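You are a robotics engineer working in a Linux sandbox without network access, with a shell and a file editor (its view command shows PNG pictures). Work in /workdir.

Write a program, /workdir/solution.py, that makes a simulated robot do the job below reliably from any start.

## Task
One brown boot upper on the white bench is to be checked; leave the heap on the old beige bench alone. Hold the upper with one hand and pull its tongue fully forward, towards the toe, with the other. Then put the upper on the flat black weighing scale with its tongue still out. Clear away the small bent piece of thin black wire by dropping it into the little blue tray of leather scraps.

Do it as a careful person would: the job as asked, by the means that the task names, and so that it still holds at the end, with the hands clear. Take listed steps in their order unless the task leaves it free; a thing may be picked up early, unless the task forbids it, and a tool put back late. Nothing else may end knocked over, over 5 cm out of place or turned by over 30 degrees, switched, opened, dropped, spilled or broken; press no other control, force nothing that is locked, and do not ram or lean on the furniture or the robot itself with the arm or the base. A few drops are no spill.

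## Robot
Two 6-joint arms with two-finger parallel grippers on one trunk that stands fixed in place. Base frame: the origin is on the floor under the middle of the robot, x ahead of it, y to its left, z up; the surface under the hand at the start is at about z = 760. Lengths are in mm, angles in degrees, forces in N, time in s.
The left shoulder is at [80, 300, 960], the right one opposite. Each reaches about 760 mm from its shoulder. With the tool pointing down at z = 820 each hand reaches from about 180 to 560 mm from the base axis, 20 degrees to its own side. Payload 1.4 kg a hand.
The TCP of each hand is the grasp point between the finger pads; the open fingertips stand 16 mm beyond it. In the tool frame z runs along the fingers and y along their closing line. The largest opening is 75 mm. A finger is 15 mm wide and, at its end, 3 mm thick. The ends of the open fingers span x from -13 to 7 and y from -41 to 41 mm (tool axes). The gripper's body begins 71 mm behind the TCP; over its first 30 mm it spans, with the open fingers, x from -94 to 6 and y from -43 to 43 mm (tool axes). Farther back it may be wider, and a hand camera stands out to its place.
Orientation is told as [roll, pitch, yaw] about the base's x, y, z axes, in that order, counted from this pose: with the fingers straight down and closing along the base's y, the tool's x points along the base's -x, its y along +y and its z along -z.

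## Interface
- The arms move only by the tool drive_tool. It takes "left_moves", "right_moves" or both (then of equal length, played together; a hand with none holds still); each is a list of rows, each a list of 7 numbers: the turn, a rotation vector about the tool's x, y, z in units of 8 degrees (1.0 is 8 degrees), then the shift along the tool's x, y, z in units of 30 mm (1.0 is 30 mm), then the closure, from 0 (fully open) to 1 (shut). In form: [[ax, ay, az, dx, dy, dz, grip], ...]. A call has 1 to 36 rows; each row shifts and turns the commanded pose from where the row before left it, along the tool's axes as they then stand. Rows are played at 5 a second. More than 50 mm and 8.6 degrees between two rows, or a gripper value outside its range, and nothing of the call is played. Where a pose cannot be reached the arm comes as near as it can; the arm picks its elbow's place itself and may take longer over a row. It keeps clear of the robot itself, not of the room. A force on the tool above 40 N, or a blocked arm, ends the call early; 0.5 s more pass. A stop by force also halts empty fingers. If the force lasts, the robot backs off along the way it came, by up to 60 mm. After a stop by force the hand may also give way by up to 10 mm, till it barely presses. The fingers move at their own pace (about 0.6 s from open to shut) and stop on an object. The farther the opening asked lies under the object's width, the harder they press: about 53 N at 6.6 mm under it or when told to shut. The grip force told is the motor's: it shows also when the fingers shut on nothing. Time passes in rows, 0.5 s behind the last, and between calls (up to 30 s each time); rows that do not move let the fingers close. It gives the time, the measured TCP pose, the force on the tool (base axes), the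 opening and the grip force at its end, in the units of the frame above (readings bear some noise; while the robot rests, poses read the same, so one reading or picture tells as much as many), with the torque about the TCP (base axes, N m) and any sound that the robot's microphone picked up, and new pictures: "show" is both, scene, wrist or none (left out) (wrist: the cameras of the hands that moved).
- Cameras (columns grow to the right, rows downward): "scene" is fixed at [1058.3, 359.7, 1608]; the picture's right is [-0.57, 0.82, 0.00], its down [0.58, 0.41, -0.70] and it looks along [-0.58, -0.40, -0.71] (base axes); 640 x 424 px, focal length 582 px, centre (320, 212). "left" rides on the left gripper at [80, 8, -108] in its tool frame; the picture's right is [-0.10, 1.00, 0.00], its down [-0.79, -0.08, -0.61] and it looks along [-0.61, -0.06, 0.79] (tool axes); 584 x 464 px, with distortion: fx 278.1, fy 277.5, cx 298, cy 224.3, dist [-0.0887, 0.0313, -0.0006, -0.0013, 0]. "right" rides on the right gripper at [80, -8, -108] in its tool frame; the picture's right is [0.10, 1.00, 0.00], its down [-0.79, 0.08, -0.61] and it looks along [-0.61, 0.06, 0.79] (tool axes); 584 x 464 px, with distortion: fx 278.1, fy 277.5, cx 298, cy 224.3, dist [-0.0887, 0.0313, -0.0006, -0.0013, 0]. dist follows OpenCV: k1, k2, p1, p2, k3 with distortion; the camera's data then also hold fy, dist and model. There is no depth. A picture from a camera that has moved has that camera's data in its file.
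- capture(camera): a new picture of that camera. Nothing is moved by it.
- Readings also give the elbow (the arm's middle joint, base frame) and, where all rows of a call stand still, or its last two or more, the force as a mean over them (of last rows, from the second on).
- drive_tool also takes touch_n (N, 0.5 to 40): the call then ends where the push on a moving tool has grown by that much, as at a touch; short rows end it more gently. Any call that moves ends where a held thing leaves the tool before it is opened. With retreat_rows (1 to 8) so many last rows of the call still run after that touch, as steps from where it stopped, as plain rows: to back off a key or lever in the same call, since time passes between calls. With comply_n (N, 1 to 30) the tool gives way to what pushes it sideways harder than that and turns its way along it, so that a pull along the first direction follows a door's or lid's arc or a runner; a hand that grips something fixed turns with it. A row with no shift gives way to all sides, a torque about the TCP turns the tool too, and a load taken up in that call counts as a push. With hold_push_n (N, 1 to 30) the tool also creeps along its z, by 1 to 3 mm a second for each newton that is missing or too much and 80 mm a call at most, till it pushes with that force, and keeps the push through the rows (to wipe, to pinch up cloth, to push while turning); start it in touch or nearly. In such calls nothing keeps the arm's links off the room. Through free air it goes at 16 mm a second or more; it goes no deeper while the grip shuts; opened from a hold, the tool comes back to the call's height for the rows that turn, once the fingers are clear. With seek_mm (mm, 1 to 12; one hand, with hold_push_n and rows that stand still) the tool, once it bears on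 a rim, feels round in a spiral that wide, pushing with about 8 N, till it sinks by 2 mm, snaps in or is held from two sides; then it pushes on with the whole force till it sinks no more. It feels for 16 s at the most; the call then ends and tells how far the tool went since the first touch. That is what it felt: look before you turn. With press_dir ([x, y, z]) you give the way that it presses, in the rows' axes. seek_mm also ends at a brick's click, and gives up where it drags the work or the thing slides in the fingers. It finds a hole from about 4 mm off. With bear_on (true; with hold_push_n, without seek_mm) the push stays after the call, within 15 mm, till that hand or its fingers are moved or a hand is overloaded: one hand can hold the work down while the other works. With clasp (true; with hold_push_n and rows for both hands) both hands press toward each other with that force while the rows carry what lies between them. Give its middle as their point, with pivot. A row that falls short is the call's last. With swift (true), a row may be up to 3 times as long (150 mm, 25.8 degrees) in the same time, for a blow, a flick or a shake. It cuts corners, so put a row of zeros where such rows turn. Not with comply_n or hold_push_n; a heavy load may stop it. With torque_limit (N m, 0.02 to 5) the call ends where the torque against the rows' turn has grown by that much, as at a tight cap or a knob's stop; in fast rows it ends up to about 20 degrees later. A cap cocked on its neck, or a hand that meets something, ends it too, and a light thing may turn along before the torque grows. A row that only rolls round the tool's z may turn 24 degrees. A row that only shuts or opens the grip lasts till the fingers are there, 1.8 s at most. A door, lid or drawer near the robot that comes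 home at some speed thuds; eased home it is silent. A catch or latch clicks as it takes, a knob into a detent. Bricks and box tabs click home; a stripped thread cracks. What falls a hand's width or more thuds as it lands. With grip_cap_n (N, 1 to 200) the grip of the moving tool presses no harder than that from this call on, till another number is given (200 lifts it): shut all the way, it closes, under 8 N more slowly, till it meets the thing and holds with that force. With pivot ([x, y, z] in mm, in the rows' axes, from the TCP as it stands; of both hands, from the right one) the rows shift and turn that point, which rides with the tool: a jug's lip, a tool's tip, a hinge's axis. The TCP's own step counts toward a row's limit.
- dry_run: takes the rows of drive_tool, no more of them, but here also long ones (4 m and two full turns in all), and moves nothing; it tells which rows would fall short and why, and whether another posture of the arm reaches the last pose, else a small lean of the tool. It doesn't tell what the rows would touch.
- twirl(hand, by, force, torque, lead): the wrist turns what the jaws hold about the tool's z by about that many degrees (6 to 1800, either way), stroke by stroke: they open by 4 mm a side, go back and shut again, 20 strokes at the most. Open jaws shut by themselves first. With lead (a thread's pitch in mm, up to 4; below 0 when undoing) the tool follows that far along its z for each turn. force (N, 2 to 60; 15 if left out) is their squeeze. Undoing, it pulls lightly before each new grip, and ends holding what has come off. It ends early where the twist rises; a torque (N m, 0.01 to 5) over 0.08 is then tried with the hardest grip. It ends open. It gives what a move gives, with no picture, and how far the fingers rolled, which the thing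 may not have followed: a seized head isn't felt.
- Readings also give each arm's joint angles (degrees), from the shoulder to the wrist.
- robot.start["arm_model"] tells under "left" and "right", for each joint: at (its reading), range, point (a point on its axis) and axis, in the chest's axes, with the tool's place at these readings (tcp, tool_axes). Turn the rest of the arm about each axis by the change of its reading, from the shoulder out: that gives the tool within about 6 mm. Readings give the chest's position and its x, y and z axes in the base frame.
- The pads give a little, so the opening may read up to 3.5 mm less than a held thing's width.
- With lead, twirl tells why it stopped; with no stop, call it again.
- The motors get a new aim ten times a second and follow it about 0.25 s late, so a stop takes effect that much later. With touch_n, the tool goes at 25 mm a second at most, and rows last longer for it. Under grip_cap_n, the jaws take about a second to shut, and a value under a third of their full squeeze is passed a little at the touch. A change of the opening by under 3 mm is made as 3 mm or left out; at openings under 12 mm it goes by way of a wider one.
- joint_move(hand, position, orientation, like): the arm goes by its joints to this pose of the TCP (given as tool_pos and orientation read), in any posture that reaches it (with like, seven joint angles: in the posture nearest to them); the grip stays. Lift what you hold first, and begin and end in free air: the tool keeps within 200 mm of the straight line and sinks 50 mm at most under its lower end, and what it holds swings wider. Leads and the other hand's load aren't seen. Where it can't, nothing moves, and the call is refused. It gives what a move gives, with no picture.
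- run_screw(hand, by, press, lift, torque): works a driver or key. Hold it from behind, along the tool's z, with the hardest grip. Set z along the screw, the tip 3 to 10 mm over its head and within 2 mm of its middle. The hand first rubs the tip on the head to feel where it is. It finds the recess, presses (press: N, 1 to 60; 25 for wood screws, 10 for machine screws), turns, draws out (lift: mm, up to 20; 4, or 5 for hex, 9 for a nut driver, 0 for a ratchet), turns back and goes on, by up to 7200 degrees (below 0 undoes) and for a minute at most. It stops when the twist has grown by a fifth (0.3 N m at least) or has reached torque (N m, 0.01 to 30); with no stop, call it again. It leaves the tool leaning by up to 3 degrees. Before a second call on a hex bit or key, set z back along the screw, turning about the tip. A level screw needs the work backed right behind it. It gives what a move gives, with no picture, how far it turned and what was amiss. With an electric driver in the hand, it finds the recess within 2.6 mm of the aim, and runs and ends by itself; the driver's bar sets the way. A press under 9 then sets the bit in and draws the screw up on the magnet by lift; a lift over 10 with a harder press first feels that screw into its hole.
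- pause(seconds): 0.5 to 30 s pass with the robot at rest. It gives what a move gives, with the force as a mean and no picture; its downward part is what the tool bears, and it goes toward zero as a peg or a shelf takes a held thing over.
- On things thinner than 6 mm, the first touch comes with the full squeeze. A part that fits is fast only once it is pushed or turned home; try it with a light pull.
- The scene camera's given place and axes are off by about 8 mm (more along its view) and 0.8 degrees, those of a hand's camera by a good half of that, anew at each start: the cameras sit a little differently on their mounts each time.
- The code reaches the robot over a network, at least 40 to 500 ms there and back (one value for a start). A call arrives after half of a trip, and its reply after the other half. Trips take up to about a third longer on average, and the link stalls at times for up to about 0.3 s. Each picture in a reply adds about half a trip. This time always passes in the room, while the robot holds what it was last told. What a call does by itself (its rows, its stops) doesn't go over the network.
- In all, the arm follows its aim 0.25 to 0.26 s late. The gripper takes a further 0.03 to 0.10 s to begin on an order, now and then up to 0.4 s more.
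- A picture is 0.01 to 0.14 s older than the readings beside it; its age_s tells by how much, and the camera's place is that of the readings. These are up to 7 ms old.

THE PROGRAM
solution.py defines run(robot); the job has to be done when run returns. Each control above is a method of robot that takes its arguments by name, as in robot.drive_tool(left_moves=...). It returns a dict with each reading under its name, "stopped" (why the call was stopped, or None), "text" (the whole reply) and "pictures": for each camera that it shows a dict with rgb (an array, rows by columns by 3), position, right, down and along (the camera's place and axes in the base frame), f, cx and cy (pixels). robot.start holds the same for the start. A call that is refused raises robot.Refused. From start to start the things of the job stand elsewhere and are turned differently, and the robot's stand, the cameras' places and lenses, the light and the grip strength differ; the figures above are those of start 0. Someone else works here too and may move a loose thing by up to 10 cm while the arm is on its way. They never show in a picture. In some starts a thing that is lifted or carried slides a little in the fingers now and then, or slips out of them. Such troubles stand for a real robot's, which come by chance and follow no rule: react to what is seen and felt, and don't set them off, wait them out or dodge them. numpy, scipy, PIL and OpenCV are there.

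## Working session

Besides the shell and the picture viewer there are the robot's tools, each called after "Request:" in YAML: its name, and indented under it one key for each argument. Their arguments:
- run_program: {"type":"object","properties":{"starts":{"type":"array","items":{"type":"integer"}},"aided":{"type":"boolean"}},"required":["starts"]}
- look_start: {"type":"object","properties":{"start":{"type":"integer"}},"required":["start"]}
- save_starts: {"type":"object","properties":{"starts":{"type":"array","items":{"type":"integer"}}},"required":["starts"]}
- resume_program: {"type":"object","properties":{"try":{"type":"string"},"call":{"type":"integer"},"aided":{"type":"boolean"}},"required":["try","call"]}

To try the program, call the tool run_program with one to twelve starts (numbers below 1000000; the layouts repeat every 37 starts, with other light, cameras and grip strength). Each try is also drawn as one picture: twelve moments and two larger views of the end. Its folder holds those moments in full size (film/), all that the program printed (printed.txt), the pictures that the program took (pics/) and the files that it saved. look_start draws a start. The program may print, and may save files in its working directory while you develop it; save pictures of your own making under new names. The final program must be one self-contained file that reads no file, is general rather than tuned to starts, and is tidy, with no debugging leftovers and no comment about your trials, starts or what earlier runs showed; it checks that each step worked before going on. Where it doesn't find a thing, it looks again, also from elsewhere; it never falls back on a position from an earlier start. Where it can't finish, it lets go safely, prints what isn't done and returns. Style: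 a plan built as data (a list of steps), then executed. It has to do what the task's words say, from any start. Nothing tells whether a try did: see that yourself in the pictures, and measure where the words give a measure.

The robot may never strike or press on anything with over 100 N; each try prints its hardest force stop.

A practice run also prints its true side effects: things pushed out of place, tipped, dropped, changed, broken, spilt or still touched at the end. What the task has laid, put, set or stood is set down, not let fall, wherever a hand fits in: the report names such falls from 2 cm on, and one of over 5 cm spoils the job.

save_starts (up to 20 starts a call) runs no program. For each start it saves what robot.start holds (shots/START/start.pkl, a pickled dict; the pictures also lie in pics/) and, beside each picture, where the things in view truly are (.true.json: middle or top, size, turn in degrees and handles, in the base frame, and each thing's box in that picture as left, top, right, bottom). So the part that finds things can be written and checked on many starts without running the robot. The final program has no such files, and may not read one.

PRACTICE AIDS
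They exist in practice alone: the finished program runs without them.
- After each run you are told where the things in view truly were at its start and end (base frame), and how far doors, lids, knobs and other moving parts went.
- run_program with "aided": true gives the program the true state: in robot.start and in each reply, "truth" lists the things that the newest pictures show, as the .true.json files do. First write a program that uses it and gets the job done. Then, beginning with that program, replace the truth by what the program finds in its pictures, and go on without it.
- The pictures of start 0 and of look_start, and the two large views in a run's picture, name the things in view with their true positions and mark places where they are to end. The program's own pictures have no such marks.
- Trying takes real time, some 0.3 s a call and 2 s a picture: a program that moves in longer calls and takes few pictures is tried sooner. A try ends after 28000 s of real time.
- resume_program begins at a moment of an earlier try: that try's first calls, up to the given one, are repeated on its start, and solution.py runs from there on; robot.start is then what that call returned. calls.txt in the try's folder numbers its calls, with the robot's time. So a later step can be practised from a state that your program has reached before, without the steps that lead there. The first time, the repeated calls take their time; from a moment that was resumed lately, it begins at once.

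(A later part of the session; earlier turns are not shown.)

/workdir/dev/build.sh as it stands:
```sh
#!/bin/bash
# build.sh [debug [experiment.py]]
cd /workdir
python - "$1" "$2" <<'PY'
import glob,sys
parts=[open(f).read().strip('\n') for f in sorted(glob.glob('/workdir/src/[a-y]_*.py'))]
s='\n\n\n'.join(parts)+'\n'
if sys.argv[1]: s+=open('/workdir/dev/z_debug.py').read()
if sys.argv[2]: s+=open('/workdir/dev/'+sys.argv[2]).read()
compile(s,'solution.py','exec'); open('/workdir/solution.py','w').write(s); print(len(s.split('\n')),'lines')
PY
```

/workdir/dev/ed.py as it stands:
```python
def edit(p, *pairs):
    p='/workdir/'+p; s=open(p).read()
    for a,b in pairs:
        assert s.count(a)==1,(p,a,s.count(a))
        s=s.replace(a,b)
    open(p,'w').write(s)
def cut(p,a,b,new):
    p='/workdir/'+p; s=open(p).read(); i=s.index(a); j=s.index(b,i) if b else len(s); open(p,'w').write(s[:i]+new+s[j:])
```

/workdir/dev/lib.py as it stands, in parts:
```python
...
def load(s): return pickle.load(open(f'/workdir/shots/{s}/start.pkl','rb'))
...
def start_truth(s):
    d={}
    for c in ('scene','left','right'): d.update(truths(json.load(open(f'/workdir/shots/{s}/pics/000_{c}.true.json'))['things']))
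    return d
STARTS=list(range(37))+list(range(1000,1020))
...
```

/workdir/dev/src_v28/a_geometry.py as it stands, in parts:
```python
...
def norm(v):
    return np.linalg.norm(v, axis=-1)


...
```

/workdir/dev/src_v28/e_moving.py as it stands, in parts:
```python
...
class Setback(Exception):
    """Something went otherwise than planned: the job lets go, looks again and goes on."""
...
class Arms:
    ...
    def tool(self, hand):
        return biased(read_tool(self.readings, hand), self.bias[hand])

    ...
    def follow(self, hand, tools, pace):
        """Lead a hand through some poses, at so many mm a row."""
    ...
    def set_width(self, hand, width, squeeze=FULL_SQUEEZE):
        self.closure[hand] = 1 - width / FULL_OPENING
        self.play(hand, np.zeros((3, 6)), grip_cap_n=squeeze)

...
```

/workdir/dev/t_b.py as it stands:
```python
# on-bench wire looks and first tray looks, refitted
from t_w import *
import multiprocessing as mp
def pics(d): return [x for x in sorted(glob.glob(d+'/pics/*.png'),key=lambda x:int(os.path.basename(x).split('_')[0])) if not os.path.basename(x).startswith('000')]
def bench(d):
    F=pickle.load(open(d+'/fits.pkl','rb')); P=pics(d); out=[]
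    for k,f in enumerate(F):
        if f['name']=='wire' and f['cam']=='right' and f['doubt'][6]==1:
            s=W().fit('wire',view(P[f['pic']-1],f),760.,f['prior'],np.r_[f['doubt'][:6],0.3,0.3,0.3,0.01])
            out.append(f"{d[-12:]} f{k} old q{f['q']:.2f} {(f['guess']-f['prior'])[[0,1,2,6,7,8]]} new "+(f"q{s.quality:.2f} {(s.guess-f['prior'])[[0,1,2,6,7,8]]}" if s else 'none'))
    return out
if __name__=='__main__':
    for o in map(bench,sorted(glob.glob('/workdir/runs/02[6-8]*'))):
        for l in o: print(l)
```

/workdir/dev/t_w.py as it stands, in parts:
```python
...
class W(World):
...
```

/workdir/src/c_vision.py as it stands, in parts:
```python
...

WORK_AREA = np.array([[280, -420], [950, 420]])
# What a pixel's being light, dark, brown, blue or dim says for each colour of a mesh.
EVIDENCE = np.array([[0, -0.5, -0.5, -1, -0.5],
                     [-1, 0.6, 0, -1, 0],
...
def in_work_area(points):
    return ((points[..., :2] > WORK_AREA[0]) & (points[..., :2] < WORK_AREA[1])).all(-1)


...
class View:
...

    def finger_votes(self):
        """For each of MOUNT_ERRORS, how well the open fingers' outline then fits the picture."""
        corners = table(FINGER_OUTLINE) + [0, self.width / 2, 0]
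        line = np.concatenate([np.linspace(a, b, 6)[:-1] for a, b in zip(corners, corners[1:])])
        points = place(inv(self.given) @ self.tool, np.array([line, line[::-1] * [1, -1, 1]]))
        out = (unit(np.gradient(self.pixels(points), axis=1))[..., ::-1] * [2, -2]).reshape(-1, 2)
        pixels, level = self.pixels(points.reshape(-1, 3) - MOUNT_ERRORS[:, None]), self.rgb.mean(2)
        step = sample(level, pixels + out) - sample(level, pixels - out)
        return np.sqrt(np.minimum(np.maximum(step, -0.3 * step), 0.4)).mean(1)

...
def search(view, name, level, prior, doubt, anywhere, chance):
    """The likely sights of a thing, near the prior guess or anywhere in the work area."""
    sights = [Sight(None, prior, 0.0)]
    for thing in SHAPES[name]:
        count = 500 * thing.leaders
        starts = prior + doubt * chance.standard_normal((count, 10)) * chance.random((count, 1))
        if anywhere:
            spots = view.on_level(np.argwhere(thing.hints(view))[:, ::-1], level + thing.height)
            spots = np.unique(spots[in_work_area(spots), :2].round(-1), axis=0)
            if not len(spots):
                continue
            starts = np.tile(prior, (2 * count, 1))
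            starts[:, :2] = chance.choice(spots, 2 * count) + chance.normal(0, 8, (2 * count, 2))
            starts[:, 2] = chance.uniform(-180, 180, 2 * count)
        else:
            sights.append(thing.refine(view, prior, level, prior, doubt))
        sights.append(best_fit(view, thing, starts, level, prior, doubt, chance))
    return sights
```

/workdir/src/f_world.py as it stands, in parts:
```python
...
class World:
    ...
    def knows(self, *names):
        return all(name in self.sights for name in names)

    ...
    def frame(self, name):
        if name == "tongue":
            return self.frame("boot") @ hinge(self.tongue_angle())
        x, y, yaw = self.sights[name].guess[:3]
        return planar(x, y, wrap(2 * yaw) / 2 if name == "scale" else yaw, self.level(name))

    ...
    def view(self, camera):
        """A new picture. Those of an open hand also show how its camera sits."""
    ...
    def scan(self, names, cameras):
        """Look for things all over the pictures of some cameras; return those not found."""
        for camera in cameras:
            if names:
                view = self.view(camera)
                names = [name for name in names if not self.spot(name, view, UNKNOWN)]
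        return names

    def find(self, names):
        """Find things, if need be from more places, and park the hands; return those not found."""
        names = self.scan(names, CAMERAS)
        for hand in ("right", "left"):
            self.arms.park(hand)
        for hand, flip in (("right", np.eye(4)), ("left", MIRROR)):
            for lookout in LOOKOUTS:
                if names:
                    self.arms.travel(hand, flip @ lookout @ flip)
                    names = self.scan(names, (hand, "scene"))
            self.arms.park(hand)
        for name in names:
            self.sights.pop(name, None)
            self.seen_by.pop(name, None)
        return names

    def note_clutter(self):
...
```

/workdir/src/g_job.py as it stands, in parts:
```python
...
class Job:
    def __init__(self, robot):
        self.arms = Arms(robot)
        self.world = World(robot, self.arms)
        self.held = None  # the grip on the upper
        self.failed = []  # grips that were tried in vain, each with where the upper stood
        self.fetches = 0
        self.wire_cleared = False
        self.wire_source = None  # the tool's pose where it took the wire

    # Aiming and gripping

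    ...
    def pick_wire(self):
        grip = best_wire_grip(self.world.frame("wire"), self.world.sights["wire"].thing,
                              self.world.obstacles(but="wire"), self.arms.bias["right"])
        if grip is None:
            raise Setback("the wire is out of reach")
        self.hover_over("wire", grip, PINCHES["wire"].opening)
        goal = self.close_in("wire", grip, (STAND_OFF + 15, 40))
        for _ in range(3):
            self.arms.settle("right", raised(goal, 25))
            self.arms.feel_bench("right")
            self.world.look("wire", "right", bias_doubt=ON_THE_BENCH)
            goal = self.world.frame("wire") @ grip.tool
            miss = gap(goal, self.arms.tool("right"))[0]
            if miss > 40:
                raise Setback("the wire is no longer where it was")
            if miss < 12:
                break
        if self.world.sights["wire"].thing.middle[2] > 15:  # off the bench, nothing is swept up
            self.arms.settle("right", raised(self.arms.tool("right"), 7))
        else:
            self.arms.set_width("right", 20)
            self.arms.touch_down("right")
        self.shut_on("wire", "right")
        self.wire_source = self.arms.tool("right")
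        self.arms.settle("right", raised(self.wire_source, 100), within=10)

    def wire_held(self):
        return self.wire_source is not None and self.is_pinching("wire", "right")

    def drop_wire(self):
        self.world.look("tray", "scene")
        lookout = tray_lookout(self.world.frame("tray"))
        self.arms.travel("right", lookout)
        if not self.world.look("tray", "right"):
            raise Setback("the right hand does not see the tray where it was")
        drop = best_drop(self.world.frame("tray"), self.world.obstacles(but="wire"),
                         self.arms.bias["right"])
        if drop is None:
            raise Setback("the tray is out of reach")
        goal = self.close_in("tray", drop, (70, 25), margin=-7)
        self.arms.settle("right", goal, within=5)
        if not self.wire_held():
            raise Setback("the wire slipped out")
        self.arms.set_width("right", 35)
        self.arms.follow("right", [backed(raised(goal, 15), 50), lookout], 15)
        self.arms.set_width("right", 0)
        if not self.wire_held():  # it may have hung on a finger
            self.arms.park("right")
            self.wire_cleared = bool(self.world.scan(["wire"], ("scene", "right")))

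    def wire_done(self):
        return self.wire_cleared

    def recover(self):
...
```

View /workdir/viz/a.png

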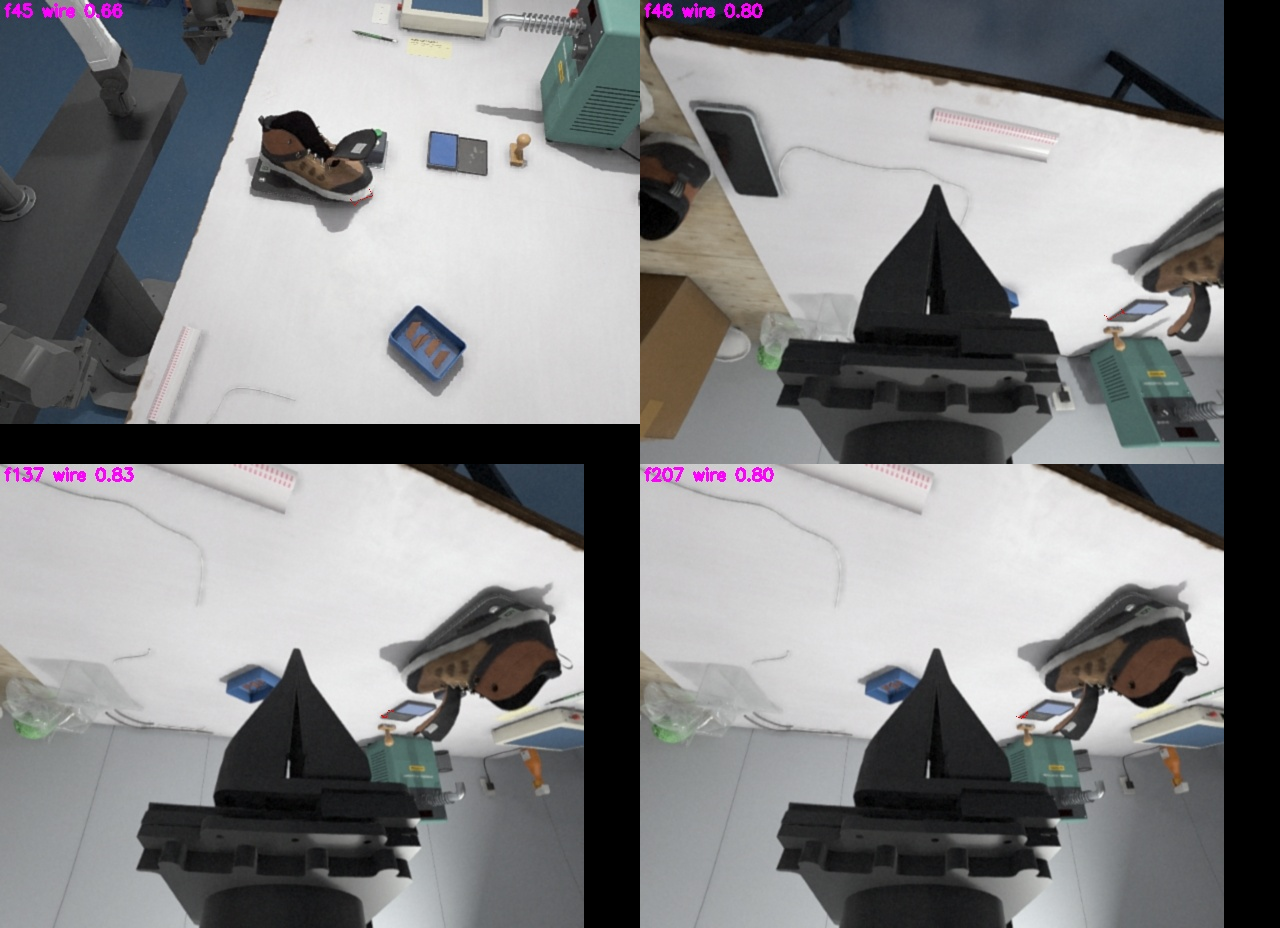

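```bash
cd /workdir/dev; python - <<'E'
from lib import *
R=[]
for s in STARTS:
    st=load(s); p=st['pictures']['scene']; T=start_truth(s)
    if 'wire' in T: R.append((round(60*p['f']/np.linalg.norm(np.array(p['position'])-[*T['wire'][:2],770]),1),round(p['f']),s))
print(sorted(R)[:8],sorted(R)[-3:])
print(sorted(set(round(load(s)['pictures']['right']['f']) for s in STARTS)))
E
python - <<'E'
from ed import *
edit('src/c_vision.py',
('''            spots = np.unique(spots[in_work_area(spots), :2].round(-1), axis=0)
            if not''','''            span = thing.size * view.focal[0] / norm(spots - view.frame[:3, 3])
            spots = np.unique(spots[in_work_area(spots) & (span > LEAST_SPAN), :2].round(-1), axis=0)
            if not'''),
('''WORK_AREA = np.array([[280, -420], [950, 420]])
''','''WORK_AREA = np.array([[280, -420], [950, 420]])
LEAST_SPAN = 24  # pixels; a thing that shows smaller cannot be told from others
'''))
edit('src/f_world.py',
('''        for name in names:
            self.sights.pop(name, None)
            self.seen_by.pop(name, None)
        return names
''','''        self.forget(names)
        return names

    def forget(self, names):
        for name in names:
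            self.sights.pop(name, None)
            self.seen_by.pop(name, None)
'''))
edit('src/g_job.py',
('''        self.wire_cleared = False
        self.wire_source = None  # the tool's pose where it took the wire
''','''        self.wire_source = None  # the tool's pose where it took the wire
        self.wire_dropped = False  # whether it was last let go over the tray
'''),
('''        self.wire_source = self.arms.tool("right")
''','''        self.wire_source, self.wire_dropped = self.arms.tool("right"), False
'''),
('''        self.arms.set_width("right", 35)
        self.arms.follow("right", [backed''','''        self.arms.set_width("right", 35)
        self.wire_dropped = True
        self.arms.follow("right", [backed'''),
('''            self.wire_cleared = bool(self.world.scan(["wire"], ("scene", "right")))

    def wire_done(self):
        return self.wire_cleared
''','''            self.world.forget(self.world.scan(["wire"], ("scene", "right")))
            if self.world.knows("wire"):
                raise Setback("the wire still shows on the bench")

    def wire_done(self):
        return self.wire_dropped and not (self.wire_held() or self.world.knows("wire"))
'''))
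E
awk 'length>100' ../src/*.py
```

```text
[(np.float64(22.2), 400, 24), (np.float64(22.6), 385, 1), (np.float64(23.8), 399, 25), (np.float64(25.0), 483, 28), (np.float64(25.3), 425, 26), (np.float64(25.3), 430, 10), (np.float64(25.4), 488, 31), (np.float64(25.5), 429, 1009)] [(np.float64(35.7), 582, 5), (np.float64(36.4), 566, 1014), (np.float64(36.5), 576, 11)]
[278]
            spots = np.unique(spots[in_work_area(spots) & (span > LEAST_SPAN), :2].round(-1), axis=0)
```

```bash
cd /workdir/dev; python - <<'E'
from lib import *
R=[]
for s in STARTS:
    st=load(s); p=st['pictures']['scene']; T=start_truth(s)
    if 'wire' in T:
        d=np.array(p['position'])-[*T['wire'][:2],770]; R.append((round(float(60*p['f']*d[2]/(d@d)),1),round(p['f']),s))
print(sorted(R)[:8],sorted(R)[-3:])
F=pickle.load(open('/workdir/runs/029_start187/fits.pkl','rb'))
R=[]
for k,f in enumerate(F):
    if k>44 and f['name']=='wire' and f['q']>0.66 and f['cam']!='scene':
        d=f['frame'][:3,3]-[*f['guess'][:2],770]; R.append((round(float(60*278*d[2]/(d@d)),1),round(float(f['q']),2)))
print(sorted(R)[-8:])
E
```

```text
[(15.1, 483, 28), (15.3, 582, 17), (17.3, 582, 1010), (18.0, 582, 22), (18.2, 430, 10), (18.8, 425, 26), (19.2, 434, 18), (19.3, 425, 1006)] [(30.8, 582, 3), (32.3, 576, 11), (32.4, 559, 1007)]
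[(7.7, 0.76), (7.7, 0.78), (7.8, 0.68), (7.8, 0.72), (7.8, 0.72), (7.9, 0.68), (7.9, 0.74), (8.3, 0.74)]
```

```bash
cd /workdir/dev; export OMP_NUM_THREADS=1 OPENBLAS_NUM_THREADS=1; python - <<'E'
from ed import *
edit('src/c_vision.py',
('''            span = thing.size * view.focal[0] / norm(spots - view.frame[:3, 3])
            spots = np.unique(spots[in_work_area(spots) & (span > LEAST_SPAN), :2].round(-1), axis=0)
''','''            plain = in_work_area(spots) & (thing.size * view.detail(spots) > LEAST_SPAN)
            spots = np.unique(spots[plain, :2].round(-1), axis=0)
'''),
('LEAST_SPAN = 24','LEAST_SPAN = 11'),
('''    def finger_votes(self):''','''    def detail(self, spots):
        """The pixels to a mm of level ground at some spots, the way it is most foreshortened."""
        to_eye = self.frame[:3, 3] - spots
        return self.focal[0] * to_eye[:, 2] / norm(to_eye)**2

    def finger_votes(self):'''))
E
cat > t_f.py <<'E'
from t_b import *
d='/workdir/runs/029_start187'; F=pickle.load(open(d+'/fits.pkl','rb')); P=pics(d); w=W(); Q=[]
for k in list(range(45,68))+[137,207]:
    f=F[k]
    if f['name']!='wire': continue
    S=search(view(P[f['pic']-1],f),'wire',760.,f['prior'],np.array(f['doubt']),True,w.chance); b=max(S,key=lambda s:s.quality)
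    print(k,f['cam'],round(float(f['q']),2),round(float(b.quality),2),b.guess[:2].round())
E
timeout 560 python t_f.py
```

```text
45 scene 0.66 0.66 [652. 206.]
46 right 0.8 0.36 [ 394. -227.]
53 scene 0.65 0.65 [652. 205.]
54 left 0.61 0.59 [724. 343.]
55 right 0.69 0.47 [ 359. -337.]
56 right 0.73 0.54 [ 387. -211.]
57 scene 0.64 0.63 [654. 208.]
58 right 0.57 0.58 [490. 421.]
59 scene 0.64 0.63 [655. 209.]
60 right 0.77 0.54 [ 560. -255.]
61 scene 0.63 0.63 [654. 207.]
62 left 0.59 0.47 [ 394. -179.]
63 scene 0.65 0.65 [651. 205.]
64 left 0.51 0.54 [ 397. -240.]
65 scene 0.61 0.61 [651. 205.]
66 left 0.5 0.5 [648. 388.]
67 scene 0.67 0.67 [651. 205.]
137 right 0.83 0.46 [391. 222.]
207 right 0.8 0.5 [412. 244.]
```

```bash
cd /workdir/dev; awk 'length>100' ../src/*.py; ./build.sh debug
```

```text
1721 lines
```

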